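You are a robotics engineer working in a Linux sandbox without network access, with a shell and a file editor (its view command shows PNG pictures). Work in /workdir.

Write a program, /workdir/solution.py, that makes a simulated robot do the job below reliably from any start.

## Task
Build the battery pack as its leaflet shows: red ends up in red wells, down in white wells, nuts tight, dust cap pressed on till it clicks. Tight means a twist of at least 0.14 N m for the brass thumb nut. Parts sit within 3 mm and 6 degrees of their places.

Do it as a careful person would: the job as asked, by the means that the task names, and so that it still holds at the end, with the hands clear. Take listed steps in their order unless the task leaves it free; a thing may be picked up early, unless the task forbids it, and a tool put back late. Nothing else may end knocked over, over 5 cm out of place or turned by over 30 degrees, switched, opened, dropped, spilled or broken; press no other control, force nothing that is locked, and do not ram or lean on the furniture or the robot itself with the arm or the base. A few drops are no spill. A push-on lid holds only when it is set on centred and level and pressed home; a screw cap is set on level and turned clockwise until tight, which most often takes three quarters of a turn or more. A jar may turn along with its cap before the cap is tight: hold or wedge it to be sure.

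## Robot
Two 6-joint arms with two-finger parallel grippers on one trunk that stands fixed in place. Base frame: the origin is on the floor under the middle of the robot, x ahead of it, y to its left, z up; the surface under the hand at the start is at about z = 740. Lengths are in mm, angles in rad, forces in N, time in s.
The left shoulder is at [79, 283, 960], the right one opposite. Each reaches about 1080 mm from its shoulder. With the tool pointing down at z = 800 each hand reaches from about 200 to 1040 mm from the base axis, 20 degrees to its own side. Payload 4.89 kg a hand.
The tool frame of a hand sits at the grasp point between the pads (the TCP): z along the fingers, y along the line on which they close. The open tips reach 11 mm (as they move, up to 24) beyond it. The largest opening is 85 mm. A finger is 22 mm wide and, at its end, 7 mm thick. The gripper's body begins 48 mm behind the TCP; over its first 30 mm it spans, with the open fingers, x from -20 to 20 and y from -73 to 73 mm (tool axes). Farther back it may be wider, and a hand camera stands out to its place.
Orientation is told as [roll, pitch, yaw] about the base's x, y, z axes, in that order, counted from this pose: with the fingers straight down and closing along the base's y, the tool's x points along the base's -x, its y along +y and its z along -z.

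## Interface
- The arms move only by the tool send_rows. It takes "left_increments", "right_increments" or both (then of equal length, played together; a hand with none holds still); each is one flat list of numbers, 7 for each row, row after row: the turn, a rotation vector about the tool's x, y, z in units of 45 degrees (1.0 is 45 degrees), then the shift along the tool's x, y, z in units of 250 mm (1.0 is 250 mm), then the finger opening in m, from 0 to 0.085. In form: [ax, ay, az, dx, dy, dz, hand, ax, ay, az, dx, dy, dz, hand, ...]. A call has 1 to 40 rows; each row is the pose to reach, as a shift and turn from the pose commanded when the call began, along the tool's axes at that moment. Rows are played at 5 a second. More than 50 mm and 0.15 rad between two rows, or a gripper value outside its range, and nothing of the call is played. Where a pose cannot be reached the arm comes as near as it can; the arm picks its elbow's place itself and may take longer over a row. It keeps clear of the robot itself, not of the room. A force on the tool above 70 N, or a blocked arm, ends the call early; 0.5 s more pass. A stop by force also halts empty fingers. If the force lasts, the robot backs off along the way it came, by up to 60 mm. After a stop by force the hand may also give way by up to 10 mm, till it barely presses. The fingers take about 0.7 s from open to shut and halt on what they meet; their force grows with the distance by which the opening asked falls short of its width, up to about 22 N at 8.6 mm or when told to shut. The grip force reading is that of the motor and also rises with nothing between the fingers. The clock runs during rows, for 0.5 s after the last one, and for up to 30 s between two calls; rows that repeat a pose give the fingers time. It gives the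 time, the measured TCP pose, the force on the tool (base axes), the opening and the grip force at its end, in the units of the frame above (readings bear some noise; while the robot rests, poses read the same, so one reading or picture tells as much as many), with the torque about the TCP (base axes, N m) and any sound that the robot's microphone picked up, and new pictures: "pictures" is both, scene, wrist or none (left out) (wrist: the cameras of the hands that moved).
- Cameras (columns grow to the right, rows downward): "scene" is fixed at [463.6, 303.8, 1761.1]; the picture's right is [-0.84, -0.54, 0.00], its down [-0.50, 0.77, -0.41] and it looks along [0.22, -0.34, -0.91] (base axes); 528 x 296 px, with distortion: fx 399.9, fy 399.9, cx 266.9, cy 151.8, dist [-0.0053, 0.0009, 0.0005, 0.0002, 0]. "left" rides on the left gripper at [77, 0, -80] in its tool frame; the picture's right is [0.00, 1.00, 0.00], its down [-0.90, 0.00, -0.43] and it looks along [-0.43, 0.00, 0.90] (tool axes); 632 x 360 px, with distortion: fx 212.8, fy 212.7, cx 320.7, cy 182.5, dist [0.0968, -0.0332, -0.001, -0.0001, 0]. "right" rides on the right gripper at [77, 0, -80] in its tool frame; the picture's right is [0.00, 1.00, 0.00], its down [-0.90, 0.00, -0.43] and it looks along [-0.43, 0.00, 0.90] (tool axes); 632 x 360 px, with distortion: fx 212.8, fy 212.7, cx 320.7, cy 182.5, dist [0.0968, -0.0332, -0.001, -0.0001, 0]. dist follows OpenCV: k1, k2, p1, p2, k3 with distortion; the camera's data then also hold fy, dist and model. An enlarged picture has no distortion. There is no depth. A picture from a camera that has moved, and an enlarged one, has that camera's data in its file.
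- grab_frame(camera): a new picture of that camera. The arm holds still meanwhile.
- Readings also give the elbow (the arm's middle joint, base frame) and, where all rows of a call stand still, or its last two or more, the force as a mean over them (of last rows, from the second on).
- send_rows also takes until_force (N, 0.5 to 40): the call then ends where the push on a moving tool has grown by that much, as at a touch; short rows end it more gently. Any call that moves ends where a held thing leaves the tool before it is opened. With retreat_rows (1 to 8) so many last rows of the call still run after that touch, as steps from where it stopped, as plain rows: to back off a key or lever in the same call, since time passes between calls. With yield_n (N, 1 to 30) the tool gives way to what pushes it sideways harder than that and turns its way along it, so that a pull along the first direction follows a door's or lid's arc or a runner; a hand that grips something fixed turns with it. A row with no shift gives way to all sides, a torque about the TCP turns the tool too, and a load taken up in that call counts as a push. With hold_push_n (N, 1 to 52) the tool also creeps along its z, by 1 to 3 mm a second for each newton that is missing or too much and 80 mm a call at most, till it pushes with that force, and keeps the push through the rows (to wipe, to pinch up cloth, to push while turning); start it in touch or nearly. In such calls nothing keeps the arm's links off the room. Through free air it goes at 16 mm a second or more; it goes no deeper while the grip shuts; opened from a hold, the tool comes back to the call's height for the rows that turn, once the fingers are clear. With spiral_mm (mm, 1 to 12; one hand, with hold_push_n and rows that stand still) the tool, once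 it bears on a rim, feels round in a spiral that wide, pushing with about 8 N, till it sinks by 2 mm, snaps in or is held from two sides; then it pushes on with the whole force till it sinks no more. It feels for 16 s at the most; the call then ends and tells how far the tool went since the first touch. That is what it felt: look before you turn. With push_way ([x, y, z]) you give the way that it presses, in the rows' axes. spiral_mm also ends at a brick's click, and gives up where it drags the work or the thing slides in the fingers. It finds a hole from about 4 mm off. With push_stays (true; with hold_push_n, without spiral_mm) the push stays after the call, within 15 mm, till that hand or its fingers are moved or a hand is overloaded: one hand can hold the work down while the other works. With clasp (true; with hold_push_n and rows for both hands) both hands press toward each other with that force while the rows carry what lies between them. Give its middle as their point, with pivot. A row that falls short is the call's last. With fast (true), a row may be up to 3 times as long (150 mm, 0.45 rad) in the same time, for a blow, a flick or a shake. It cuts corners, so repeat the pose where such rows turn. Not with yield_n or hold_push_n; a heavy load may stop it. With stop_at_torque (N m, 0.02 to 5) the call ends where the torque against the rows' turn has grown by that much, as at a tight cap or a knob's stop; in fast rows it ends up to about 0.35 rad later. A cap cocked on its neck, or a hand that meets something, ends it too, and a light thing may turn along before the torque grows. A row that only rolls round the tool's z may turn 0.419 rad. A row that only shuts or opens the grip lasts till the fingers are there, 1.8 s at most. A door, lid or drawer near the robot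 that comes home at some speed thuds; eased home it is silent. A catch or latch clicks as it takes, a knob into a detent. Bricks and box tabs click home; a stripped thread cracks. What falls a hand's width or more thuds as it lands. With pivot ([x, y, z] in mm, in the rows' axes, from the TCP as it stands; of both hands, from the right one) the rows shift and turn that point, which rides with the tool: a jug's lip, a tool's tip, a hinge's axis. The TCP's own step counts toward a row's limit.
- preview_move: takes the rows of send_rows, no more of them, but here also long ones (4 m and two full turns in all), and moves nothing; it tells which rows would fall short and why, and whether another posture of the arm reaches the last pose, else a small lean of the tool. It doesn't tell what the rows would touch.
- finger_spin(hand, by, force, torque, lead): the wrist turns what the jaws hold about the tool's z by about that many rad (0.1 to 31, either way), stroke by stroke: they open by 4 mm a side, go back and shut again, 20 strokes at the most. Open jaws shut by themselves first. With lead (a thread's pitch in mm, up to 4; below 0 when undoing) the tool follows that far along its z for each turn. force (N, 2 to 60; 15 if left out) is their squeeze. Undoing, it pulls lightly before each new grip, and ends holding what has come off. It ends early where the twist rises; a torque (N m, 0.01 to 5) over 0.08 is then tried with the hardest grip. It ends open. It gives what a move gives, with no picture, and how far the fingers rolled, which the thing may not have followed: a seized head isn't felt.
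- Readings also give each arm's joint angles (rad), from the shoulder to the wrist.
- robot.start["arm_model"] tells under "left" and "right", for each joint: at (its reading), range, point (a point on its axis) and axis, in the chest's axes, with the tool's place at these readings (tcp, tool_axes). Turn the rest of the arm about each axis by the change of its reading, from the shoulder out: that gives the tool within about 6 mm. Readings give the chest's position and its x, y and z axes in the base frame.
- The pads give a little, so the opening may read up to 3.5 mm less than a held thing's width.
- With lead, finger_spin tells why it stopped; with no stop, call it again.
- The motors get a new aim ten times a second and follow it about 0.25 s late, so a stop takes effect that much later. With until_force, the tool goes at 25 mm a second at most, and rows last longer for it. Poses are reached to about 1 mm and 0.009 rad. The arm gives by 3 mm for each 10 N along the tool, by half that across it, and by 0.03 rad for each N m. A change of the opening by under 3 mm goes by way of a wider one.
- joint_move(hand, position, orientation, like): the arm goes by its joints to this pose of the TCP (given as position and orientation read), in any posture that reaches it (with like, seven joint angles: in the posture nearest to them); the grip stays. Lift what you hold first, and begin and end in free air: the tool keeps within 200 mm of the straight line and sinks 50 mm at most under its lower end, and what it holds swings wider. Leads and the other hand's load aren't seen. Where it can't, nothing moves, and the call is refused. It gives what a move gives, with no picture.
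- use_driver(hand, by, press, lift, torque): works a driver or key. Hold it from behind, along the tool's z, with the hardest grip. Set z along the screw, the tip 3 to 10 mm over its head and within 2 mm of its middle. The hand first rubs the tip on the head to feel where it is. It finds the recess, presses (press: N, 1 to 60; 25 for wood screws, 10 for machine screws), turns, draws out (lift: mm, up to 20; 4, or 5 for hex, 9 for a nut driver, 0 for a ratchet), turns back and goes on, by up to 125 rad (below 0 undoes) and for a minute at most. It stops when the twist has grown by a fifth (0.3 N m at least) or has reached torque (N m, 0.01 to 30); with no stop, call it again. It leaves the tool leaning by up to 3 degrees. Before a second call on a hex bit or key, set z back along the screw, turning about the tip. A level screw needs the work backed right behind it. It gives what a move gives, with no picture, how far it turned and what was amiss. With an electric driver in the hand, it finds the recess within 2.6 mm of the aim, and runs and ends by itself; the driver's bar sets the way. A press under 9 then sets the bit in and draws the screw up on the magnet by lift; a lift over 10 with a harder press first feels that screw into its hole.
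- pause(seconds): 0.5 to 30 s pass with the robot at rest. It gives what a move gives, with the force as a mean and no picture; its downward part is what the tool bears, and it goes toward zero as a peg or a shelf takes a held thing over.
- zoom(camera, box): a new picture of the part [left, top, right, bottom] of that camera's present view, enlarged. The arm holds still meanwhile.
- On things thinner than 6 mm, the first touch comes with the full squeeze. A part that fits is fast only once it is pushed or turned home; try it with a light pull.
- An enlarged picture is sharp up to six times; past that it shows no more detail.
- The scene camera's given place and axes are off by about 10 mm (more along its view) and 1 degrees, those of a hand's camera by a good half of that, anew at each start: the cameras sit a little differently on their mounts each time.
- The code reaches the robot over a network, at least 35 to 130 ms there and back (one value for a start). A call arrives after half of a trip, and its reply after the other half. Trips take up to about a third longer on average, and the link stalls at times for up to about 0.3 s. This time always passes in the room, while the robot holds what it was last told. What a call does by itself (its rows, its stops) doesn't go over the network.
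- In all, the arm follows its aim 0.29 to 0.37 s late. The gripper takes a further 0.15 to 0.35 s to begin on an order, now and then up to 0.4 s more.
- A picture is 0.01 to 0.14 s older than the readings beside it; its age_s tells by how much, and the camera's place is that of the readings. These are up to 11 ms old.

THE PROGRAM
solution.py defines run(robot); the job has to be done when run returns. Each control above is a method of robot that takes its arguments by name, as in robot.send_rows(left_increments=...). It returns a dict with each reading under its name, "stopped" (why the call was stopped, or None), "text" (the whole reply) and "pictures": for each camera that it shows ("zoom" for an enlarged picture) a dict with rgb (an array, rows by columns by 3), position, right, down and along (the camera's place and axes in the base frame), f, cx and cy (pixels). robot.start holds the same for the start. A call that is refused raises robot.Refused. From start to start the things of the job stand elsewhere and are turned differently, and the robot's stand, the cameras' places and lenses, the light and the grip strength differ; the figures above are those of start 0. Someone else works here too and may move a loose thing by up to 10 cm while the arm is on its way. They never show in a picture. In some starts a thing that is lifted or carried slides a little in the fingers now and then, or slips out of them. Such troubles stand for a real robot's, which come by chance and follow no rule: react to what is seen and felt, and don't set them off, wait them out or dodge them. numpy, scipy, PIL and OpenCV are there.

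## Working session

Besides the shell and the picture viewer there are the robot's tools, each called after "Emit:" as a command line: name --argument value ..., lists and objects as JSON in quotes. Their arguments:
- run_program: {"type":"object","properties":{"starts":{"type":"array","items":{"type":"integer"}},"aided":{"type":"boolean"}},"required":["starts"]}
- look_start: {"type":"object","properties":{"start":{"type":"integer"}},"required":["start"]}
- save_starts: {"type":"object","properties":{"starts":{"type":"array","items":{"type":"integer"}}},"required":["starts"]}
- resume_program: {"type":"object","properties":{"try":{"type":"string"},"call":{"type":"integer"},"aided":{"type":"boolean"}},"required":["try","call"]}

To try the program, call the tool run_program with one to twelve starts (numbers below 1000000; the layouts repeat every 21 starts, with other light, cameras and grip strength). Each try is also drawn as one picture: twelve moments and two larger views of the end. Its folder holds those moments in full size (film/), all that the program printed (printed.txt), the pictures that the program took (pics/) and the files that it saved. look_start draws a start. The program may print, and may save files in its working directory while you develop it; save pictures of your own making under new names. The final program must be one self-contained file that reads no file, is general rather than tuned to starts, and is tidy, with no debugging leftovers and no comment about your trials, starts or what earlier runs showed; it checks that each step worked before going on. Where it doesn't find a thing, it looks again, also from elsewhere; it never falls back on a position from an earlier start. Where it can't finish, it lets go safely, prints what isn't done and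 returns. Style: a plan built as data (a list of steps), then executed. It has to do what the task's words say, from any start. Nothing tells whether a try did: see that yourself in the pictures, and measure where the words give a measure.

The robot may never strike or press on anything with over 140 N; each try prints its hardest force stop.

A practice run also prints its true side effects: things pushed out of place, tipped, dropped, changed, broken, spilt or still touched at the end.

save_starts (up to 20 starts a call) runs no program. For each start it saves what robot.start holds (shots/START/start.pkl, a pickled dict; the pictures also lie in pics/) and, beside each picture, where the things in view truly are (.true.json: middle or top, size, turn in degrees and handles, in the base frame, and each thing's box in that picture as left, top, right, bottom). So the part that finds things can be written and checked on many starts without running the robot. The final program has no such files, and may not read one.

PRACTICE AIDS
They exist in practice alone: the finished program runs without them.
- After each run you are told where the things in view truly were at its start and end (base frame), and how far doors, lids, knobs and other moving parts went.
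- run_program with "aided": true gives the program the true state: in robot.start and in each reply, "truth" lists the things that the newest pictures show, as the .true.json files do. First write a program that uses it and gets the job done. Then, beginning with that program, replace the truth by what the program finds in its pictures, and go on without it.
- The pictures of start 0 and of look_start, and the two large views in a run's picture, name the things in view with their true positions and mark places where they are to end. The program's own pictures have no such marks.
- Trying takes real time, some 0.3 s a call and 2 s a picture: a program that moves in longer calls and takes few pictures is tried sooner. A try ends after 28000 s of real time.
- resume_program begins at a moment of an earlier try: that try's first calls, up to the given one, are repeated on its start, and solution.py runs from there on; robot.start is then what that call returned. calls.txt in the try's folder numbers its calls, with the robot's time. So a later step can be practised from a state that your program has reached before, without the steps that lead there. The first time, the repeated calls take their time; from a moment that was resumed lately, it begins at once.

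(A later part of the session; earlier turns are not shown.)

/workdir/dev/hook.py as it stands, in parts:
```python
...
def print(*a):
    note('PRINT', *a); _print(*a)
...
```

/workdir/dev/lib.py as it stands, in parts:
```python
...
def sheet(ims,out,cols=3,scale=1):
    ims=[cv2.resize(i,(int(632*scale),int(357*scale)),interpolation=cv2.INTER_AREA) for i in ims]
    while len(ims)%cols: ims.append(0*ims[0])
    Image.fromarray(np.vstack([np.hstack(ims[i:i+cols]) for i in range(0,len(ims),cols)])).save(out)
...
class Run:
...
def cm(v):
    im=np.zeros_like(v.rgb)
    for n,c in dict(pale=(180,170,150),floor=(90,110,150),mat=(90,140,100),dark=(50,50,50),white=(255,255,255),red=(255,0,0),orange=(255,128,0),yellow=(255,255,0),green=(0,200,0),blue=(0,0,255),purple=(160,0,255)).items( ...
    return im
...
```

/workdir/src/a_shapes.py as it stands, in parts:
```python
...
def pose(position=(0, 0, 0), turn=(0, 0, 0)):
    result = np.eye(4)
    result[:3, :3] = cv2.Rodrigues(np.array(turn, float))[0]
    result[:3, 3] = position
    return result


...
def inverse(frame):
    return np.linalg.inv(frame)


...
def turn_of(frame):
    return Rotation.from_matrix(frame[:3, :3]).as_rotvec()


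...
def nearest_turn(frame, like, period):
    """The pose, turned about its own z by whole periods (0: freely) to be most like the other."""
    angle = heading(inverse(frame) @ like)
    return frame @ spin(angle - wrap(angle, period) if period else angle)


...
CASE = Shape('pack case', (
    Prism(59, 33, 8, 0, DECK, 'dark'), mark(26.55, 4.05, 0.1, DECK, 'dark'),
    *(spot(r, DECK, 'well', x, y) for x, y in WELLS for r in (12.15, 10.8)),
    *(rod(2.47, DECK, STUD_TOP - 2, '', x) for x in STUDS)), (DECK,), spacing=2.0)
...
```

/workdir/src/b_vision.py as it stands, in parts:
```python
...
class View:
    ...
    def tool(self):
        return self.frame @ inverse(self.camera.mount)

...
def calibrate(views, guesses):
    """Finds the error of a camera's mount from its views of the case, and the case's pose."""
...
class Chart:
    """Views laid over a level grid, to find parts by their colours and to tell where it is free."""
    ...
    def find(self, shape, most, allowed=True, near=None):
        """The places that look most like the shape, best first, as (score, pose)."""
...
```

```bash
cd /workdir && cat src/d_bench.py src/f_plan.py
```

```text
# ---------------------------------------------------------------- what stands where

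KIT = [((GRID,), 1), ((CONTACTS,), 1), ((LID,), 1), ((BOARD,), 1), (CELLS, 6),
       ((CAP,), 1), ((NUT,), 2), ((SLEEVE,), 2)]
SURVEY_POSES = [(560, 320, 0), (690, 220, 0), (800, 320, 0.2), (800, 110, 0.2), (560, 110, 0)]
SURVEY_BOX = (96, 0, 536, 250)
CARRY = STUD_TOP + 14
CALIBRATION_POSES = [(0, 15, 250), (-1.55, 15, 165), (0, -55, 165), (1.55, 15, 165)]


@dataclass(eq=False)
class Part:
    shape: Shape
    pose: np.ndarray
    likely: bool = True     # among the best matches, as many as the kit has


def corners(shape, frame, margin):
    """Points that enclose a shape with a margin."""
    points = [[p.x + sx * (p.hx + margin), p.y + sy * (p.hy + margin), z] for p in shape.solids
              for sx in (1, -1) for sy in (1, -1) for z in (p.z0, p.z1)]
    return carry(frame, points)


def clearance(hand, tool, opening, points):
    """How near the hand, coming in along its fingers, and its arm get to these points."""
    links = hand.posture(tool)
    if links is None:
        return -np.inf
    local = carry(inverse(tool), points)
    local = local[np.linalg.norm(local[:, :2], axis=1) < 140]
    camera = np.maximum(CAMERA_BODY.distance(local), local[:, 2] - CAMERA_BODY.z1)
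    high = points[points[:, 2] > TABLE + 90]
    arm = np.linalg.norm(high[:, None] - links, axis=2) - 65
    return min(values.min(initial=40) for values in (gripper(opening).distance(local), camera, arm))


class Bench:
    """The table as the hand cameras have shown it."""

    def __init__(self, robot):
        link = Link(robot)
        self.hands = [Hand(link, 'left'), Hand(link, 'right')]
        self.case = None
        self.fitted = []                    # (shape, pose in the case's frame)
        self.loose = []
        self.astray = None                  # the part that left the fingers, till it is found
        self.mistaken = []                  # matches that a close look has refuted
        self.ground = np.zeros((0, 3))      # points on top of all that is not a part
        self.mat = None                     # its two far corners

    @property
    def pack(self):
        return [(CASE, self.case)] + [(shape, self.case @ seat) for shape, seat in self.fitted]

    def other(self, hand):
        return self.hands[hand is self.hands[0]]

    def things(self, but=None):
        """The (shape, pose) pairs of all parts on the table."""
        return self.pack + [(p.shape, p.pose) for p in self.loose if p is not but and p.likely]

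    def obstacles(self, but=None):
        ground = self.ground[but.shape.beside(but.pose, self.ground) > 5] if but else self.ground
        return np.vstack([ground] + [carry(frame, shape.skin) for shape, frame in self.things(but)])

    # ---- getting about

    def nearest_hand(self, frame):
        return min(self.hands, key=lambda hand: np.linalg.norm((hand.base - frame[:3, 3])[:2]))

    def lifted(self, hand, tool):
        """The pose, raised till the hand and its load clear the studs."""
        points = [carry(tool, (0, 0, 30)), *carry(tool, CAMERA_CORNERS)]
        if hand.held:
            points += [*carry(tool @ hand.grip, hand.held.skin)]
        return hand.within_reach(shift(z=max(0, TABLE + CARRY - np.min(points, 0)[2])) @ tool)

    def travel(self, hand, goal, opening=None, alone=True):
        """Goes up, across and down, round the leaflets, with the other arm out of the way."""
        if alone:
            self.park(self.other(hand))
        start, end = self.lifted(hand, hand.aim), self.lifted(hand, goal)
        tall = self.ground[self.ground[:, 2] > TABLE + STUD_TOP]

        def room(way):
            return min(clearance(hand, tool @ shift(z=30), Hand.OPEN, tall)
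                       for a, b in zip(way, way[1:]) for tool in hand.line(a, b, np.arange(1, 8) / 8))

        middle = hand.line(start, end, [0.5])[0]
        ways = [[start, end]] + [[start, shift(-back, 0, 30) @ middle, end] for back in (70, 160)]
        way = ways[0] if room(ways[0]) > 12 else max(ways, key=room)
        for tool in [*way, goal]:
            if not np.allclose(tool, hand.aim, atol=0.02) and (tool is not start or
                                                              tool[2, 3] > hand.aim[2, 3] + 3):
                hand.move(tool, 0.65 if hand.held else 1, None if tool is start else opening)

    def park(self, hand):
        if np.linalg.norm((hand.aim - hand.rest)[:3, 3]) > 10:
            self.travel(hand, hand.rest, alone=False)

    # ---- surveying

    def survey(self):
        """Looks over the whole table and notes the case, the loose parts and all else."""
        views = []
        for hand in self.hands:
            for x, y, lean in SURVEY_POSES:
                self.travel(hand, tool_pose((x, y * hand.side, 1060), 0, lean), Hand.OPEN)
                views.append(hand.view(SURVEY_BOX))
            if self.case is None:
                hand.camera.learn_tint(views[-len(SURVEY_POSES):])
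        if self.case is None:
            self.find_case(views)
        wide = Chart(views, (730, 0), np.array([430, 700]), 4.0)
        heights, leaflets = wide.relief()
        mat = wide.places[wide.mat()]
        self.mat = mat.min(0), mat.max(0)
        chart = Chart(views, np.mean(self.mat, axis=0), np.ptp(mat, axis=0) / 2 + 40)
        self.find_parts(chart, ~chart.taken_from(wide, leaflets))
        sparse = (np.indices(wide.shape) % 3 == 0).all(0)
        standing = (heights > 0) & (sparse | chart.covers(wide.places) & ~leaflets)
        self.ground = np.c_[wide.places[standing], TABLE + heights[standing]]
        for thing in self.things():
            self.clear_ground(*thing)

    def clear_ground(self, shape, frame):
        self.ground = self.ground[shape.beside(frame, self.ground) > 7]

    def find_case(self, views):
        """Finds the case, and calibrates each camera on it."""
        wide = Chart(views, (730, 0), np.array([430, 700]), 4.0)
        guess = wide.find(CASE, 1, wide.mat() & ~wide.relief()[1])[0][1]
        for hand in reversed(self.hands):
            looks = []
            for yaw, back, height in CALIBRATION_POSES:
                spot_above = pose(guess[:3, 3], (0, 0, yaw)) @ tool_pose((-back, 0, height))
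                self.travel(hand, hand.within_reach(spot_above))
                looks.append(hand.look(corners(CASE, guess, 25)))
            guesses = [Chart([view], guess[:2, 3], 110).find(CASE, 1)[0][1] for view in looks]
            guess = calibrate(looks, [nearest_turn(g, guess, np.pi) for g in guesses])
        self.case = guess

    def find_parts(self, chart, allowed):
        """Notes the best matches for the parts that are still to be fitted as the loose parts."""
        self.loose = []
        allowed = allowed & (CASE.beside(self.case, chart.places) > 6)
        for shapes, count in KIT:
            count -= sum(fitted in shapes for fitted, _ in self.fitted)
            matches = [(score * 0.7 ** sum(p.shape in shapes and apart(p.pose, frame) < 10
                                           for p in self.mistaken), Part(shape, frame))
                       for shape in shapes if count for score, frame in chart.find(shape, 8, allowed)]
            found = []
            for score, part in sorted(matches, key=lambda match: -match[0]):
                if score > 0.1 and all(apart(part.pose, other.pose) > 15 for other in found):
                    part.likely = len(found) < count
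                    found.append(part)
                    if part.likely:
                        allowed = allowed & (part.shape.beside(part.pose, chart.places) > 6)
            self.loose += found[:count + 3]

    # ---- measuring from close by

    def measure_case(self, hand, extra=()):
        """Brings the pose of the case up to date; extra parts may sit in it beside the fitted ones."""
        def others(case, but=()):
            return [(shape, case @ seat) for shape, seat in inside if shape not in but] + hand.load

        def fit_near(guess, reach):
            whole = refine([view], stack, guess, sigmas, others(guess, PLATES), reach=reach)
            bare = refine([view], CASE, whole.pose, np.minimum(sigmas, PLAY), others(whole.pose))
            return bare if whole.support > 0.35 else whole

        inside = [*self.fitted, *extra]
        stack = stacked([(shape, seat) for shape, seat in inside if shape in PLATES])
        covered = hand.held in PLATES
        sigmas = UNTURNED if covered else ON_TABLE
        view = hand.look(corners(stack, self.case, 8))
        fit = fit_near(self.case, 1.2)
        for span in () if covered else (6, 30, 110):
            if fit.support > 0.6:
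                break
            guesses = [self.case]
            if span > 6:
                view = hand.look(corners(stack, self.case, span))
                matches = Chart([view], self.case[:2, 3], span + 70).find(stack, 2)
                guesses = [nearest_turn(frame, self.case, np.pi) for _, frame in matches]
            for guess in guesses:
                spans = {0: (7.5, 1.5), 1: (7.5, 1.5), 5: (0.18, 0.03)}
                guess = search(view, stack, guess, spans, others(guess, PLATES))
                fit = best_of([fit, fit_near(guess, 2.0)])
        note('case', fit, self.case, CASE, view)
        if fit.support < 0.5:
            raise Trouble('the case is not where it was')
        self.case = fit.pose
        return view

    def overlook(self, extra=()):
        """Measures the case with an empty hand, which stays above it."""
        hand = self.nearest_hand(self.case)
        yaw = hand.bearing(tool_pose(self.case[:3, 3]))
        above = pose(self.case[:3, 3], (0, 0, yaw)) @ tool_pose((20, 0, 190))
        self.travel(hand, hand.within_reach(above), Hand.OPEN)
        return hand, self.measure_case(hand, extra)

    def measure_part(self, hand, part):
        """Measures a loose part that stands upright; returns the view if it is there."""
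        others = self.things(but=part)
        view = hand.look(corners(part.shape, part.pose, 22))
        chart = Chart([view], part.pose[:2, 3], part.shape.radius + 30, 1.0)
        score, match = chart.find(part.shape, 1, near=(part.pose, 20))[0]
        if part.shape in CELLS:
            red = view.share('red', spot(7, 70).outline(70, 1.0)[0], match)
            part.shape = CELL_RED_UP if red > 0.5 else CELL_RED_DOWN
        shape = part.shape

        def fit_at(z, guess):
            spans = {0: (6, 1), 1: (6, 1), 5: (0.2 if shape.period else 0, 0.025)}
            guess = search(view, shape, shift(z=TABLE + z - guess[2, 3]) @ guess, spans, others)
            return refine([view], shape, guess, ON_TABLE, others)

        fit = best_of(fit_at(0, guess) for guess in (match, part.pose))
        round_foot = shape.solids[0].grown(5).outline(0, 2)[0]
        round_foot = round_foot[view.unhidden(round_foot, fit.pose, [(shape, fit.pose)])]
        if shape.height > 50 and view.share('floor', round_foot, fit.pose) < 0.25:
            fit = fit_at(HOLDER_FLOOR, fit.pose)
        note(f'part {score:.2f}', fit, part.pose, shape, view)
        if fit.support < (0.5 if score > 0.12 else 0.72):
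            return None
        part.pose = nearest_turn(fit.pose, part.pose, shape.period)
        return view

    def look_round_for(self, hand, part):
        """Searches the surroundings for a part that is not where it was seen."""
        self.loose.remove(part)
        self.mistaken.append(part)
        view = hand.look(corners(part.shape, part.pose, 120))
        chart = Chart([view], part.pose[:2, 3], 130)
        allowed = np.all([shape.beside(frame, chart.places) > 6 for shape, frame in self.things()], 0)
        score, frame = chart.find(part.shape, 1, allowed)[0]
        if part.likely and score > 0.3 and apart(frame, part.pose) > 10:
            self.loose.insert(0, Part(part.shape, frame))

    def grip_holds(self, hand):
        """Whether the held part still sits in the fingers as it was gripped."""
        view = hand.look(corners(hand.held, hand.tool @ hand.grip, 6))
        expected = view.tool @ hand.grip
        fit = refine([view], hand.held, expected, (2, 2, FIXED, FIXED, FIXED, FIXED), self.pack,
                     feet=True, axes=view.tool)
        note('grip', fit, expected, hand.held, view)
        return fit.support > 0.35 and np.linalg.norm((fit.pose - expected)[:3, 3]) < 1.7

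    def sits_at(self, hand, shape, seat, slack=3.0):
        """Whether the camera of an empty hand over the case shows a part at this seat."""
        if shape is BOARD:
            above = self.case @ shift(z=155)
            sides = [above @ spin(yaw) @ tool_pose((30, 0, 0)) for yaw in (np.pi / 2, -np.pi / 2)]
            hand.move(hand.within_reach(min(sides, key=hand.awkwardness)))
        self.measure_case(hand, [(shape, seat)] * (shape not in PLATES))
        expected = self.case @ seat
        view = hand.look(corners(shape, expected, 8))
        axes = shape.middle(expected)
        axes = axes @ spin(np.arctan2(*(view.frame - axes)[1::-1, 3]))
        guesses = [expected, search(view, shape, expected, {0: (1, 1), 1: (1, 1), 2: (16, 1)}, self.pack)]
        fit = best_of(refine([view], shape, shift(z=guess[2, 3] - expected[2, 3]) @ expected,
                             (FIXED, 1, 5, 0.02, FIXED, 0.02), self.pack, axes=axes) for guess in guesses)
        note('seated', fit, expected, shape, view)
        return fit.support > 0.5 and fit.pose[2, 3] - expected[2, 3] < slack and tilt(fit.pose) < 0.05


# ---------------------------------------------------------------- the plan

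@dataclass
class Step:
    text: str
    skill: object
    shape: Shape
    seat: np.ndarray            # the part's final pose in the case's frame
    mouth: float = STUD_TOP     # height of its foot where it begins to engage
    home: float = 0.0           # a touch below this height means that it is in
    depth: float = 0.0          # it is not lowered beyond this height
    turns: tuple = (0, np.pi)   # turns about its upright axis that leave the seat the same
    crosswise: bool = True      # the fingers have room only when they close across the case
    press_points: tuple = ()    # along the case, where to press on it if it sticks
    slack: float = 3.0          # how far above its seat it counts as set on
    twist: float = 0.0
    failures: int = 0


def red_wells(bench):
    """For each well, whether it is red rather than white."""
    view = bench.overlook()[1]
    rings = [spot(11.4, DECK, '', x, y).outline(DECK, 1.0)[0] for x, y in WELLS]
    shares = [view.share('red', ring, bench.case) for ring in rings]
    note('wells', np.round(shares, 2))
    return [share > 0.3 for share in shares]


def make_plan(reds):
    """The steps of the leaflet, in its order."""
    plan = [Step(f'cell {number}', insert, CELL_RED_UP if red else CELL_RED_DOWN,
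                 shift(x, y, WELL_FLOOR), DECK, DECK - 4, DECK - 6.5, press_points=(0,))
            for number, ((x, y), red) in enumerate(zip(WELLS, reds), 1)]
    plan.append(Step('monitor board', insert, BOARD, shift(z=SLOT_FLOOR), DECK, DECK - 1.3, DECK - 4,
                     press_points=(14, -14, 13, -13)))
    plan += [Step(f'sleeve {number}', insert, SLEEVE, shift(x, 0, DECK), home=45, depth=DECK + 8)
             for number, x in enumerate(STUDS, 1)]
    plan += [Step('cell grid', insert, GRID, shift(z=52), home=55, depth=48),
             Step('contact board', insert, CONTACTS, shift(z=75), home=79, depth=70, press_points=(0,)),
             Step('lid', insert, LID, shift(z=83), home=87, depth=78, press_points=(22, -22))]
    nuts = {number: shift(x, 0, 91) for number, x in enumerate(STUDS, 1)}
    plan += [Step(f'thumb nut {number}', screw_on, NUT, seat, home=100, depth=94,
                  turns=tuple(np.arange(8) * np.pi / 4), crosswise=False, slack=7)
             for number, seat in nuts.items()]
    plan += [Step(f'{verb} nut {number}', tighten, NUT, nuts[number], twist=twist)
             for verb, number, twist in [('snug', 2, SNUG), ('tighten', 1, TIGHTENING),
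                                         ('tighten', 2, TIGHTENING), ('retighten', 1, TIGHTENING)]]
    plan.append(Step('dust cap', press_on, CAP, shift(z=91), 100, 98.5, 88, crosswise=False, slack=9))
    return plan


def empty_hands(bench):
    """Stands whatever is held on the mat, and takes the hands up."""
    for hand in bench.hands:
        if hand.held:
            hand.feel(bench.lifted(hand, hand.aim), 10, 4)
            set_aside(bench, hand)


def carry_out(bench, step):
    """Does a step, starting afresh after any trouble; tells whether it is done."""
    while step.failures < 6:
        try:
            if step.failures:
                empty_hands(bench)
                bench.overlook()
            step.skill(bench, step)
            return True
        except Trouble as trouble:
            print(f'{step.text}: {trouble}')
            step.failures += 1
            if isinstance(trouble, Dropped):
                bench.astray = Part(trouble.shape, trouble.frame)
    return False


def prepare(robot):
    bench = Bench(robot)
    bench.survey()
    return bench, make_plan(red_wells(bench))


def run(robot):
    bench, plan = prepare(robot)
    for step in plan:
        if not carry_out(bench, step):
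            return
    for hand in bench.hands:
        bench.park(hand)
```

```bash
cd /workdir && cat src/e_skills.py
```

```text
# ---------------------------------------------------------------- taking parts up

@dataclass(frozen=True)
class Hold:
    """A way to grip a part."""
    width: float
    tips: float             # height of the finger tips over the part's foot
    turn: float = 0.0       # from the part's y to the line on which the fingers close
    aside: float = 0.0      # from the part's middle, across that line

    def tool(self, lean):
        tips = (self.aside, 0, self.tips + 11 * abs(np.sin(lean)))
        return spin(self.turn) @ tool_pose(tips, 0, lean) @ shift(z=-tip_reach(self.width))

    @property
    def opening(self):
        return min(self.width + 13, Hand.OPEN)


def plate_holds(length, width):
    return [Hold(width, 1.3), Hold(length, 1.3, np.pi / 2, -24)]


HOLDS = {CELL_RED_UP: [Hold(21, 51)], CELL_RED_DOWN: [Hold(21, 51)],
         BOARD: [Hold(7, 58.5), Hold(52, 50, np.pi / 2)], SLEEVE: [Hold(13, 12)],
         GRID: plate_holds(80, 65), CONTACTS: plate_holds(76, 58), LID: plate_holds(76, 58),
         NUT: [Hold(22, 3)], CAP: [Hold(16, 5), Hold(23, 5, np.pi / 2)]}
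HOVER = 105
TIGHT, SNUG, TIGHTENING = 0.15, 0.06, 0.19      # twists in N m


@dataclass
class Grasp:
    cost: float
    hand: Hand
    part: Part
    hold: Hold
    turn: float
    lean: float

    @property
    def tool(self):
        return self.part.pose @ spin(self.turn) @ self.hold.tool(self.lean)


def seat_for(bench, hand, grip, step):
    """The best of a step's seats that the hand can serve with this grip, or None."""
    best, best_cost = None, np.inf
    for turn in step.turns:
        seat = step.seat @ spin(turn)
        tool = bench.case @ seat @ inverse(grip)
        above = shift(z=STUD_TOP + 14 - seat[2, 3]) @ tool
        crosswise = step.crosswise and abs((inverse(bench.case) @ tool)[0, 1]) > 0.5
        if tilt(tool @ DOWN) < 0.12 and hand.reaches(tool, above) and not crosswise:
            cost = hand.awkwardness(tool)
            if cost < best_cost:
                best, best_cost = seat, cost
    return best


def choose_grasp(bench, parts, step):
    """The grasp with most room that, if possible, needs no second grasp."""
    grasps = []
    for part in parts:
        points = bench.obstacles(but=part)
        turns = np.arange(0, 2 * np.pi, part.shape.period or np.pi / 12)
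        for lean in (0, 0.15, -0.15, 0.3, -0.3, 0.45, -0.45, 0.6, -0.6):
            if grasps and min(g.cost for g in grasps) < 20 + 20 * abs(lean) - 20 * (lean == 0):
                break
            for hand, hold, turn in itertools.product(bench.hands, HOLDS[part.shape], turns):
                grasp = Grasp(0, hand, part, hold, turn, lean)
                tool = grasp.tool
                if not hand.reaches(tool, shift(z=20) @ tool):
                    continue
                room = clearance(hand, tool, hold.opening, points)
                direct = not hold.aside and (part.shape is not step.shape or seat_for(
                    bench, hand, inverse(hold.tool(lean)), step) is not None)
                grasp.cost = (8 * max(0, 5 - room) + 0.3 * max(0, 20 - room) + 20 * abs(lean)
                              + (0 if direct and not lean else 20)
                              + hand.awkwardness(tool)
                              + 3 * (hand.side * tool[1, 3] < -50)
                              + 2 * HOLDS[part.shape].index(hold))
                grasps.append(grasp)
    if not grasps:
        raise Trouble(f'no hand reaches the {step.shape.name}')
    return min(grasps, key=lambda grasp: grasp.cost)


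def squared(grip):
    """A measured grip as the closing pads leave it: centred, and turned only about their line."""
    pitch = np.arctan2(grip[0, 2], grip[2, 2])
    upright = pose(turn=(0, -pitch, 0)) @ grip
    turn = np.round(heading(upright) / (np.pi / 2)) * np.pi / 2
    return pose(grip[:3, 3] * (1, 0, 1), (0, pitch, 0)) @ spin(turn)


def take(bench, grasp):
    """Picks a part up; returns False if it has to be sought or planned for anew."""
    hand, part, hold = grasp.hand, grasp.part, grasp.hold
    shape, planned = part.shape, part.pose
    bench.travel(hand, hand.within_reach(grasp.tool @ shift(z=-HOVER)), Hand.OPEN)
    first = bench.measure_part(hand, part)
    if not first:
        bench.look_round_for(hand, part)
        return False
    if part.shape is not shape or apart(planned, part.pose) > 8 or not hand.reaches(grasp.tool):
        return False
    bite = shape.height - hold.tips
    hand.move(hand.within_reach(grasp.tool @ shift(z=-bite - 45)), opening=hold.opening)
    hand.move(grasp.tool @ shift(z=-bite - 12))
    second = hand.look(corners(shape, part.pose, 8))
    fit = refine([first, second], shape, part.pose, ON_TABLE, bench.things(but=part), reach=2.0)
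    near = refine([second], shape, fit.pose, ON_TABLE, bench.things(but=part))
    note(f'near {fit.support:.2f} {(near.pose - fit.pose)[:2, 3]}', near, part.pose, shape, second)
    if near.support < 0.45:
        return False
    part.pose = nearest_turn(fit.pose, part.pose, shape.period)
    hand.move(grasp.tool @ shift(z=-bite - 5))
    if hand.feel(grasp.tool, 4, 3) and (inverse(hand.aim) @ grasp.tool)[2, 3] > 2.5:
        hand.move(hand.aim @ shift(z=-bite - 10))
        raise Trouble(f'the fingers met something beside the {shape.name}')
    grip = squared(inverse(hand.tool) @ part.pose @ spin(grasp.turn))
    hand.set_fingers(0)
    note(f'gap {hand.gap:.1f}', grip[:3, 3], (inverse(hand.tool) @ part.pose)[:3, 3])
    if not hold.width - 4.5 < hand.gap < hold.width + 2:
        hand.set_fingers(hold.opening)
        hand.move(hand.aim @ shift(z=-bite - 10))
        raise Trouble(f'the fingers did not close on the {shape.name}')
    hand.held, hand.grip = shape, grip
    bench.loose.remove(part)
    bench.clear_ground(shape, part.pose)
    hand.move(shift(z=20) @ hand.aim, pace=0.3)
    return True


def release(hand, widen):
    hand.held = None
    hand.set_fingers(hand.gap + widen)


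def set_aside(bench, hand):
    """Stands the held part on a free spot of the mat that is in easy reach."""
    shape, points = hand.held, bench.obstacles()
    points = points[points[:, 2] > TABLE + 5]
    low, high = bench.mat
    options = []
    for x, y in itertools.product(np.arange(low[0] + 70, 780, 25), np.arange(low[1] + 70, high[1] - 70, 25)):
        room = np.linalg.norm(points[:, :2] - (x, y), axis=1).min() - shape.radius
        options.append((-min(room, 60) + 0.03 * np.hypot(x - 600, y), x, y))
    for _, x, y in sorted(options)[:40]:
        places = [pose((x, y, TABLE), (0, 0, yaw)) for yaw in np.arange(12) * np.pi / 6]
        tools = [(place @ inverse(hand.grip), place) for place in places]
        tools = [(tool, place) for tool, place in tools if clearance(hand, tool, 85, points) > 8
                 and hand.reaches(shift(z=130) @ tool)]
        if tools:
            break
    else:
        raise Trouble(f'there is no free spot for the {shape.name}')
    place = min(tools, key=lambda t: hand.awkwardness(t[0]))[1]
    bench.travel(hand, shift(z=25) @ place @ inverse(hand.grip))
    hand.feel(shift(z=-4) @ place @ inverse(hand.grip), 2.5, 1.5)
    release(hand, 11)
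    bench.loose.insert(0, Part(shape, place))
    hand.move(hand.aim @ shift(z=-45), pace=0.5)


MEETING = pose((540, 0, 1050), (0, 0, np.radians(30)))


def turn_over(bench, giver):
    """Passes a cell to the other hand, which grips its other end."""
    taker, hold = bench.other(giver), HOLDS[giver.held][0]
    nominal = inverse(hold.tool(0))
    flip = shift(z=giver.held.height) @ pose(turn=(np.pi, 0, 0))
    cell = MEETING @ pose(turn=(-giver.side * np.pi / 2, 0, 0)) @ shift(z=-giver.held.height / 2)
    bench.travel(giver, pose(cell[:3, 2] * 100) @ cell @ inverse(giver.grip))
    bench.travel(taker, cell @ flip @ inverse(nominal) @ shift(z=-50), hold.opening + 6, alone=False)
    giver.move(cell @ inverse(giver.grip))
    goal = nearest_turn(giver.tool @ giver.grip, cell, 0) @ flip @ inverse(nominal)
    taker.move(goal @ shift(z=-30))
    if taker.feel(goal, 4, 3):
        taker.move(goal @ shift(z=-50))
        raise Trouble('the hands did not meet')
    grip = inverse(taker.tool) @ giver.tool @ giver.grip @ flip
    taker.set_fingers(0)
    note(f'gap {taker.gap:.1f}', taker.read('contact_force'))
    if abs(taker.gap - giver.gap) > 3:
        taker.set_fingers(hold.opening)
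        taker.move(goal @ shift(z=-50))
        raise Trouble('the cell was not taken over')
    taker.held = CELL_RED_DOWN if giver.held is CELL_RED_UP else CELL_RED_UP
    taker.grip = squared(nearest_turn(grip, nominal, 0))
    release(giver, 15)
    giver.move(giver.aim @ shift(z=-110))
    bench.park(giver)
    return taker


def fetch(bench, step):
    """Ends with the step's part in a hand that can serve its seat."""
    surveys = 0
    if bench.astray:
        bench.survey()
        bench.astray = None
    for _ in range(14):
        hand = next((hand for hand in bench.hands if hand.held), None)
        if hand is None:
            kind = [p for p in bench.loose if p.shape.name == step.shape.name]
            ranks = [[p for p in kind if p.likely and p.shape is step.shape],
                     [p for p in kind if p.likely], kind[:1]]
            if kind:
                take(bench, choose_grasp(bench, next(filter(None, ranks)), step))
            elif surveys < 2:
                surveys += 1
                bench.survey()
        elif hand.held is not step.shape:
            turn_over(bench, hand)
        elif seat_for(bench, hand, hand.grip, step) is None:
            set_aside(bench, hand)
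        else:
            return hand, seat_for(bench, hand, hand.grip, step)
    raise Trouble(f'no {step.shape.name} could be taken up')


# ---------------------------------------------------------------- fitting parts

def search_offsets(spacing):
    """Small shifts to try one after another, the nearest first."""
    offsets = [np.zeros(2)] * 2
    for radius, count in ((spacing, 5), (2 * spacing, 9)):
        angles = np.arange(count) * 4 * np.pi / count
        offsets += list(radius * np.c_[np.cos(angles), np.sin(angles)])
    return offsets


def lower_in(bench, hand, step, seat):
    """Brings the held part over its seat and lowers it, by touch, till it is in."""
    def tool_at(z, offset=(0, 0)):
        return bench.case @ shift(*offset, z - seat[2, 3]) @ seat @ inverse(hand.grip)

    def foot():
        return (inverse(bench.case) @ hand.tool @ hand.grip)[:3, 3]

    bench.travel(hand, tool_at(CARRY))
    if not bench.grip_holds(hand) and not step.failures:
        raise Trouble(f'the {step.shape.name} has slid in the fingers')
    bench.measure_case(hand)
    hand.move(tool_at(CARRY - 2))
    if hand.feel(tool_at(step.mouth + 4), 4, 4):
        raise Trouble(f'the {step.shape.name} met something above its place')
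    offsets = search_offsets(0.7)
    offset, level = offsets.pop(0), step.mouth
    for _ in range(24):
        hand.move(tool_at(level + 2, offset))
        before = foot()
        touched = hand.feel(tool_at(step.depth, offset), 3, 1.5)
        level = foot()[2]
        note(f'peck {offset.round(1)} from {(before - seat[:3, 3]).round(2)} to {(foot() - seat[:3, 3]).round(2)}', touched,
             hand.read('contact_force'), hand.read('ft_torque'))
        if not touched or level < step.home:
            return
        if level < step.mouth - 2:
            rub = (hand.push() @ bench.case[:3, :3])[:2]
            offset = (foot() - seat[:3, 3])[:2] + 0.5 * rub / max(1, np.linalg.norm(rub))
            note('rub', rub)
        elif offsets and level < step.mouth + 4:
            offset = offsets.pop(0)
        else:
            break
    raise Trouble(f'the {step.shape.name} does not go in')


def withdraw(bench, hand):
    """Takes the fingers straight up, away from the pack, and opens them."""
    hand.move(shift(z=25) @ hand.aim, pace=0.4)
    hand.move(bench.lifted(hand, hand.aim))
    hand.set_fingers(Hand.OPEN)


def let_go(bench, hand, widen):
    bench.astray = Part(*hand.load[0])
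    release(hand, widen)


def note_fitted(bench, step, seat):
    bench.fitted.append((step.shape, seat))
    bench.astray = None


def tamp(bench, hand, step, x, force):
    """Presses on the top of a part with the shut finger tips."""
    top = bench.case @ step.seat @ shift(x, 0, step.shape.levels[-1])
    tool = min((top @ spin(yaw) @ Hold(0, 0).tool(0) for yaw in (0, np.pi)), key=hand.awkwardness)
    bench.travel(hand, shift(z=25) @ tool, 0)
    hand.feel(shift(z=-force / 3) @ tool, force, 1.5)
    note('tamp', hand.tool[2, 3] - tool[2, 3], hand.read('contact_force'))
    withdraw(bench, hand)


def in_place_already(bench, step):
    """Whether a part that left the fingers earlier has found its seat after all."""
    return bench.astray and bench.sits_at(bench.overlook()[0], step.shape, step.seat, step.slack)


def insert(bench, step):
    if in_place_already(bench, step):
        return note_fitted(bench, step, step.seat)
    hand, seat = fetch(bench, step)
    lower_in(bench, hand, step, seat)
    let_go(bench, hand, 5)
    withdraw(bench, hand)
    for x in [*step.press_points, None]:
        if bench.sits_at(hand, step.shape, seat):
            return note_fitted(bench, step, seat)
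        if x is not None:
            tamp(bench, hand, step, x, 7)
    raise Trouble(f'the {step.shape.name} does not sit in its place')


def round_nut(bench, hand, foot):
    """The tool pose at which the fingers stand round a nut with its foot at this pose in the case."""
    place = (bench.case @ foot)[:3, 3]
    return pose(place, (0, 0, hand.bearing(tool_pose(place)))) @ HOLDS[NUT][0].tool(0)


def screw_on(bench, step):
    """Sets a nut on its stud and runs it down to just above the lid, which would rock under it."""
    if in_place_already(bench, step):
        hand = bench.nearest_hand(bench.case)
        bench.travel(hand, shift(z=30) @ round_nut(bench, hand, step.seat), 32)
    else:
        hand, seat = fetch(bench, step)
        lower_in(bench, hand, step, seat)
        let_go(bench, hand, 8)
    rise = THREAD_TOP - step.seat[2, 3]
    hand.move(round_nut(bench, hand, step.seat @ shift(z=rise)))
    left, stopped = (rise - 0.2) / PITCH * 2 * np.pi, None
    while left > 0.3 and not stopped:
        turned, stopped = hand.twirl(min(left, 31), SNUG)
        left -= max(turned, 1)
    withdraw(bench, hand)
    if not bench.sits_at(hand, NUT, step.seat, 2.2):
        raise Trouble('the nut did not run down its thread')
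    note_fitted(bench, step, step.seat)


def resists(hand, torque):
    """Whether the nut between the fingers stands still under this twist."""
    start, opening = hand.tool, hand.opening
    hand.set_fingers(0)
    stopped = hand.play([hand.aim @ spin(0.03 * row) for row in range(1, 11)], stop_at_torque=torque)
    turned = np.linalg.norm(turn_of(inverse(start) @ hand.tool))
    note('resists', stopped, turned, hand.read('ft_torque'), hand.gap, hand.read('finger_force'))
    hand.set_fingers(opening)
    return bool(stopped) and turned < 0.2


def tighten(bench, step):
    hand = bench.nearest_hand(bench.case)
    bench.travel(hand, bench.lifted(hand, round_nut(bench, hand, step.seat)), Hand.OPEN)
    bench.measure_case(hand)
    hand.move(shift(z=25) @ round_nut(bench, hand, step.seat), opening=32)
    if hand.feel(round_nut(bench, hand, step.seat), 4, 3):
        withdraw(bench, hand)
        raise Trouble('the fingers met something beside the nut')
    for _ in range(3):
        stopped = hand.twirl(12, step.twist)[1]
        if stopped and (step.twist < TIGHT or resists(hand, TIGHT)):
            withdraw(bench, hand)
            return bench.measure_case(hand)
    withdraw(bench, hand)
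    raise Trouble('the nut is not tight')


def press_on(bench, step):
    """Sets the cap on and presses it till it clicks, with the finger tips if the grip is too weak."""
    def clicked():
        return any('snap' in sound or 'click' in sound for sound in hand.link.sounds)

    hand = bench.nearest_hand(bench.case)
    if not in_place_already(bench, step):
        hand.link.sounds.clear()
        hand, seat = fetch(bench, step)
        lower_in(bench, hand, step, seat)
        hand.feel(shift(z=-15) @ hand.aim, 25, 1)
        note('pressed', (inverse(bench.case @ seat) @ hand.tool @ hand.grip)[:3, 3], hand.read('contact_force'))
        let_go(bench, hand, 5)
        withdraw(bench, hand)
    if not clicked():
        tamp(bench, hand, step, 0, 38)
    if not bench.sits_at(hand, CAP, step.seat, 3 if clicked() else 1.5):
        raise Trouble('the cap is not pressed home')
    note_fitted(bench, step, step.seat)
```

```bash
cd /workdir && cat dev/hook.py dev/lib.py mk.py dev/c3.py; ls runs* -d; ls runs | tail -30
```

```text
# ---- development hook
import pickle, time as _time, traceback
np.set_printoptions(precision=2, suppress=True, linewidth=200)
_S = dict(n=0, link=None, log=[], t0=_time.time(), bench=None)
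_F = open('log.txt', 'w')
def note(text, *rest):
    t = _S['link'].reading['time_s'] if _S['link'] else 0
    if rest and isinstance(rest[0], Fit):
        fit, before = rest[:2]
        d = inverse(before) @ fit.pose
        line = f'{text} sup {fit.support:.2f}/{fit.count} at {fit.pose[:3, 3]} d {d[:3, 3]} {np.degrees(turn_of(d))}'
        shape = rest[2] if len(rest) > 2 else CASE
        view = rest[3] if len(rest) > 3 else _S['view']
        _S['n'] += 1
        im = view.rgb.copy()
        pts = [view.project(m[1], fit.pose) for m in fit.matches if m[0] is view]
        pts = pts[0] if pts else expected_edges(view, shape, fit.pose, (), False)[1]
        for u, v in pts:
            cv2.circle(im, (int(round(u * 16)), int(round(v * 16))), 12, (255, 0, 255) if shape.name != 'cell' else (0, 255, 255), -1, cv2.LINE_AA, 4)
        cv2.putText(im, f"{_S['n']} {text} {fit.support:.2f}", (5, 18), 0, 0.6, (0, 0, 0), 2)
        cv2.imwrite(f"o{_S['n']:03d}.jpg", im[..., ::-1])
        line = f"#{_S['n']} v{view.index} " + line
    else:
        line = ' '.join(str(x) for x in (text, *rest))
    _F.write(f"{t:6.1f} c{_S.get('calls', 0)} {line}\n"); _F.flush()
_do = Link.do
def _do2(self, control, **a):
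    _S['link'] = self
    r = _do(self, control, **a)
    _S['calls'] = _S.get('calls', 0) + 1
    if r.get('stopped') and 'until_force' not in a: note('STOP', r['stopped'])
    for k in r:
        if 'sound' in k or 'hear' in k: note('SOUND', k, r[k])
    return r
Link.do = _do2
_view = Hand.view
def _view2(self, box):
    picture = self.link.do('zoom', camera=self.name, box=[int(v) for v in box])['pictures']['zoom']
    v = View(picture, self.camera, self.tool, round(self.gap))
    v.index = len(_S['log'])
    pic = {k: x for k, x in picture.items() if k != 'rgb'}
    _S['log'].append(dict(pic=pic, call=_S['calls'], side=self.name, tool=self.tool, gap=self.gap, error=self.camera.error, mat=self.camera.mat,
                          held=_name(self.held), grip=self.grip, truth=self.link.reading.get('truth')))
    _S['view'] = v
    return v
Hand.view = _view2
_cal = calibrate
def calibrate(views, guesses):
    case = _cal(views, guesses); c = views[0].camera
    note('calib', c.error[:3, 3], turn_of(c.error) * 1000, case[:2, 3], round(np.degrees(heading(case)), 2))
    return case
_take = take
def take(bench, g):
    note(f'grasp {g.hand.name} {g.part.shape.name} at {g.part.pose[:2, 3]} cost {g.cost:.1f} yaw {yaw_of(g.tool):.2f} lean {g.lean} w {g.hold.width}')
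    return _take(bench, g)
_survey = Bench.survey
def _survey2(self):
    _S['bench'] = self
    _survey(self)
    note('survey', [(p.shape.name[:7], *p.pose[:2, 3].astype(int).tolist()) for p in self.loose if p.likely])
Bench.survey = _survey2
def _name(shape): return shape and [k for k, x in globals().items() if x is shape][0]
_carry_out = carry_out
def carry_out(bench, step):
    note('==', step.text)
    if step.text == globals().get('STOP_AT'): return False
    ok = _carry_out(bench, step)
    T = bench.hands[0].link.reading.get('truth')
    if T and (step.shape in (NUT, LID, BOARD, CAP)):
        note('truth', [(t['name'][-4:], *map(int, t['centre']), int(t['yaw']), t['tilt']) for t in T if t['name'][-3:] in ('nut', 'ase', 'lid', 'cap') and t['centre'][2] > 760 or 'monitor' in t['name'] and step.shape is BOARD])
    return ok
_print = print
def print(*a):
    note('PRINT', *a); _print(*a)
_run = run
def run(robot):
    try:
        _run(robot)
    except Exception:
        note(traceback.format_exc()); _print(traceback.format_exc()[-700:])
    finally:
        note('real', round(_time.time() - _S['t0']), 'cpu', round(_time.process_time()))
        pickle.dump(_S['log'], open('views.pkl', 'wb'))
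import glob,pickle,json,time,sys
for f in sorted(glob.glob('/workdir/src/[a-z]_*.py')): exec(compile(open(f).read(),f,'exec'))
from PIL import Image
def overlay(view,shape,frame,others=(),feet=False,im=None,col=(255,0,255)):
    im=view.rgb.copy() if im is None else im
    for u,v in expected_edges(view,shape,frame,others,feet)[1]:
        cv2.circle(im,(int(round(u*16)),int(round(v*16))),12,col,-1,cv2.LINE_AA,4)
    return im
def sheet(ims,out,cols=3,scale=1):
    ims=[cv2.resize(i,(int(632*scale),int(357*scale)),interpolation=cv2.INTER_AREA) for i in ims]
    while len(ims)%cols: ims.append(0*ims[0])
    Image.fromarray(np.vstack([np.hstack(ims[i:i+cols]) for i in range(0,len(ims),cols)])).save(out)
def truth(s):
    T={}
    for c in ['scene','left','right']:
        for t in json.load(open(f'/workdir/shots/{s}/pics/000_{c}.true.json'))['things']: T[(t['name'],tuple(t['centre']))]=t
    return list(T.values())
def note(*a): pass
class Run:
    def __init__(s,name):
        s.dir=glob.glob(f'/workdir/runs/{name}')[0]
        s.L=pickle.load(open(s.dir+'/views.pkl','rb'))
        s.cams={n:Camera(dict(f=212.8,cx=320.7,cy=182.5,rgb=np.zeros((360,632,3)))) for n in('left','right')}
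        s.files=sorted(glob.glob(s.dir+'/pics/*_zoom.png'),key=lambda f:int(f.split('/')[-1].split('_')[0]))
        for e in s.L:
            c=s.cams[e['side']];c.error=e['error'];c.mat=e['mat'];c.learn_place(inverse(e['tool'])@camera_pose(e['pic']))
        s.c={}
    def __getitem__(s,i):
        if i not in s.c:
            e=s.L[i];pic=dict(e['pic'],rgb=np.array(Image.open(s.files[i]).convert('RGB')))
            v=View(pic,s.cams[e['side']],e['tool'],round(e['gap']));v.e=e;s.c[i]=v
        return s.c[i]
def cm(v):
    im=np.zeros_like(v.rgb)
    for n,c in dict(pale=(180,170,150),floor=(90,110,150),mat=(90,140,100),dark=(50,50,50),white=(255,255,255),red=(255,0,0),orange=(255,128,0),yellow=(255,255,0),green=(0,200,0),blue=(0,0,255),purple=(160,0,255)).items(): im[v.colours[n]>0]=c
    return im
def rz_map(pairs,rs,zs,near=False):
    """edge strength of circles (r,z) about the z axis of frames"""
    a=np.linspace(0,2*np.pi,90,endpoint=False);out=0
    for v,f in pairs:
        g=np.sqrt((cv2.Sobel(v.smooth,cv2.CV_32F,1,0)**2+cv2.Sobel(v.smooth,cv2.CV_32F,0,1)**2).sum(2))
        eye=(inverse(f)@v.frame)[:3,3];aa=np.arctan2(eye[1],eye[0])+(a-np.pi)/2.2 if near else a
        P=np.stack(np.broadcast_arrays(rs[None,:,None]*np.cos(aa),rs[None,:,None]*np.sin(aa),zs[:,None,None]),-1)
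        px=v.project(P.reshape(-1,len(a),3),f).astype(np.float32)
        out=out+np.sqrt(cv2.remap(g,px,None,cv2.INTER_LINEAR)).mean(1).reshape(len(zs),len(rs))
    return out/len(pairs)
def peaks(M,rs,zs,n=6):
    from scipy import ndimage
    I=np.argwhere(M==ndimage.maximum_filter(M,5));I=sorted(I,key=lambda i:-M[tuple(i)])[:n]
    return [(round(float(rs[j]),2),round(float(zs[i]),2),round(float(M[i,j]),2)) for i,j in I]
"""mk.py [hook] [extra...] [resume=RUN:step_text] [stop=step_text]"""
import glob,sys,re,pickle,zlib,base64
text=''.join(open(f).read() for f in sorted(glob.glob('/workdir/src/[a-z]_*.py')))
for extra in sys.argv[1:]:
    if extra.startswith('resume='):
        run,step=extra[7:].split(':')
        raw=open(glob.glob(f'/workdir/runs/{run}/state_{step}.pkl')[0],'rb').read()
        text+=f'\nSTATE = {base64.b64encode(zlib.compress(raw))!r}\n'
        print('resume at call',pickle.loads(raw)['call'])
    elif extra.startswith('stop='): text+=f'\nSTOP_AT = {extra[5:].replace("_"," ")!r}\n'
    else: text+=open(f'/workdir/dev/{extra}.py').read()
open('/workdir/solution.py','w').write(text)
compile(text,'solution.py','exec')
print(len(text.splitlines()),'lines')
from lib import *
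np.set_printoptions(precision=2,suppress=True,linewidth=200)
R=Run('013_start9')
V=[R[i] for i in range(14,18)]
cam=V[0].camera;cam.error=np.eye(4)
guess=pose((530.9,-42.39,740),(0,0,np.radians(67.27)))
ims=[]
for v in V:
    g=nearest_turn(Chart([v],guess[:2,3],110).find(CASE,1)[0][1],guess,np.pi)
    g2=search(v,CASE,g,{0:(7.5,1.5),1:(7.5,1.5),2:(16,2),5:(0.12,0.03)})
    f=refine([v],CASE,refine([v],CASE,g2,FREE,reach=2.0).pose,FREE)
    print(g[:3,3],np.degrees(heading(g)),g2[:3,3],f.pose[:3,3],np.degrees(turn_of(f.pose)),f.support, v.e['tool'][:3,3], (inverse(v.e['tool'])@v.told)[:3,3], v.e['pic'].get('age_s'))
    ims.append(overlay(v,CASE,f.pose))
R0=Run('013_start0');R1=Run('013_start1')
ims=[ims[2],R0[81].rgb,R1[65].rgb]+[np.array(Image.open(f'../runs/013_start8/o0{k}.jpg')) for k in (71,72,80)]
sheet(ims,'../v/a.png',3,0.7)
runs
006_start7
006_start8
006_start9
007_start0
008_start0
008_start4
008_start9
009_start0
009_start1
009_start2
009_start3
010_start0
011_start0
011_start1
011_start2
011_start3
011_start4
011_start5
011_start6
011_start7
011_start8
011_start9
012_start4
013_start0
013_start1
013_start2
013_start4
013_start5
013_start8
013_start9
```

```bash
cd /workdir/dev && cat > c4.py <<'EOF'
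from lib import *
np.set_printoptions(precision=2,suppress=True,linewidth=200)
import lib
for run in sys.argv[1:]:
    R=Run(run)
    for idx in (range(10,14),range(14,18)):
        V=[R[i] for i in idx]
        cam=V[0].camera;cam.error=np.eye(4)
        T=[t for t in R.L[idx[0]]['truth'] if 'case' in t['name']][0]
        guess=pose((*T['centre'][:2],740),(0,0,np.radians(T['yaw'])))
        gs=[nearest_turn(Chart([v],guess[:2,3],110).find(CASE,1)[0][1],guess,np.pi) for v in V]
        med=[]
        om=np.median
        def m2(x,*a,**k):
            r=om(x,*a,**k); med.append(r); return r
        np.median=m2
        try: c=calibrate(V,gs); ok=True
        except Trouble as t: ok=False
        np.median=om
        print(run,R.L[idx[0]]['side'],ok,np.round(med[-1],3),cam.error[:3,3],turn_of(cam.error)*1000,(c[:2,3]-guess[:2,3]) if ok else '', [ (inverse(v.e['tool'])@v.told)[:3,3] for v in V][:4] if not ok else '')
EOF
python3 c4.py 013_start9 013_start0 013_start1 013_start8 013_start4; cat ../runs/013_start9/log.txt | head -30
```

```text
013_start9 right True 0.158 [-0.28 -1.92  7.17] [-3.63  0.51 -8.55] [-0.21  0.52] 
013_start9 left False 0.255 [0. 0. 0.] [0. 0. 0.]  [array([ 77.34,   0.12, -78.65]), array([ 77.06,  -0.33, -78.67]), array([ 77.34,   0.03, -78.47]), array([ 76.92,   0.47, -78.6 ])]
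013_start0 right True 0.14 [-0.34 -0.5  -9.7 ] [  0.49 -16.    -1.43] [ 0.01 -0.09] 
013_start0 left True 0.177 [  1.13   5.69 -11.65] [7.69 2.57 4.65] [ 0.42 -0.34] 
013_start1 right True 0.156 [-1.43  2.1  17.64] [-4.4   2.18  3.38] [-0.57  0.48] 
013_start1 left True 0.127 [-3.14  5.49  7.77] [-4.33 -4.53  3.93] [-0.91  0.9 ] 
013_start8 right True 0.23 [ 4.04 -1.72 -5.51] [ 2.02  6.65 14.72] [0.58 0.19] 
013_start8 left True 0.199 [-7.25 -0.77 13.97] [ 3.27 -2.6  -9.32] [ 0.02 -0.37] 
013_start4 right True 0.123 [0.27 2.55 0.92] [-2.31 -0.25  7.71] [-0.14 -0.24] 
013_start4 left True 0.133 [ 0.61 -2.08 11.68] [-0.97  1.62 -4.28] [ 0.05 -0.43] 
  67.8 c46 calib [-0.28 -1.93  7.17] [-3.65  0.53 -8.54] [530.79 -42.48] 67.46
 121.6 c60 Traceback (most recent call last):
  File "solution.py", line 1751, in run
    _run(robot)
    ~~~~^^^^^^^
  File "solution.py", line 1666, in run
    bench, plan = prepare(robot)
                  ~~~~~~~^^^^^^^
  File "solution.py", line 1661, in prepare
    bench.survey()
    ~~~~~~~~~~~~^^
  File "solution.py", line 1732, in _survey2
    _survey(self)
    ~~~~~~~^^^^^^
  File "solution.py", line 1031, in survey
    self.find_case(views)
    ~~~~~~~~~~~~~~^^^^^^^
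  File "solution.py", line 1058, in find_case
    guess = calibrate(looks, [nearest_turn(g, guess, np.pi) for g in guesses])
  File "solution.py", line 1722, in calibrate
    case = _cal(views, guesses); c = views[0].camera
  File "solution.py", line 613, in calibrate
    raise Trouble('the pictures of the case do not agree')
<run_path>.Trouble: the pictures of the case do not agree

 121.6 c60 real 193 cpu 44
```

```bash
cd /workdir/dev && cat > b1.py <<'EOF'
from lib import *
R=Run('013_start1')
print([(i,e['held']) for i,e in enumerate(R.L) if e['held']=='BOARD'])
T=[t for t in R.L[65]['truth'] if 'monitor' in t['name']][0];print(T)
R2=Run('013_start2')
idx=[i for i,e in enumerate(R2.L) if e['held']=='BOARD'];print(idx)
v=R2[idx[0]];f=v.tool@v.e['grip']
eye=(inverse(f)@v.frame)[:3,3];print(eye)
xs=np.arange(-30,30,0.2);zs=np.arange(68,-4,-0.2)
P=np.stack(np.broadcast_arrays(xs[None,:],np.sign(eye[1])*3.5,zs[:,None]),-1)
sheet([R[65].rgb,cm(R[65]),v.rgb,cm(v),np.array(Image.open('../start0/pics/000_scene.png').convert('RGB')),R[3].rgb],'../v/a.png',2,0.9)
EOF
python3 b1.py
```

```text
[(62, 'BOARD'), (63, 'BOARD')]
{'name': 'green monitor board', 'centre': [812.0, -49.0, 818.0], 'size': [52.0, 7.0, 64.0], 'yaw': -166.0, 'tilt': 90, 'foot_top_z': [815.0, 822.0]}
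[57, 58]
[-81.18623442   0.66641804 165.07252229]
```

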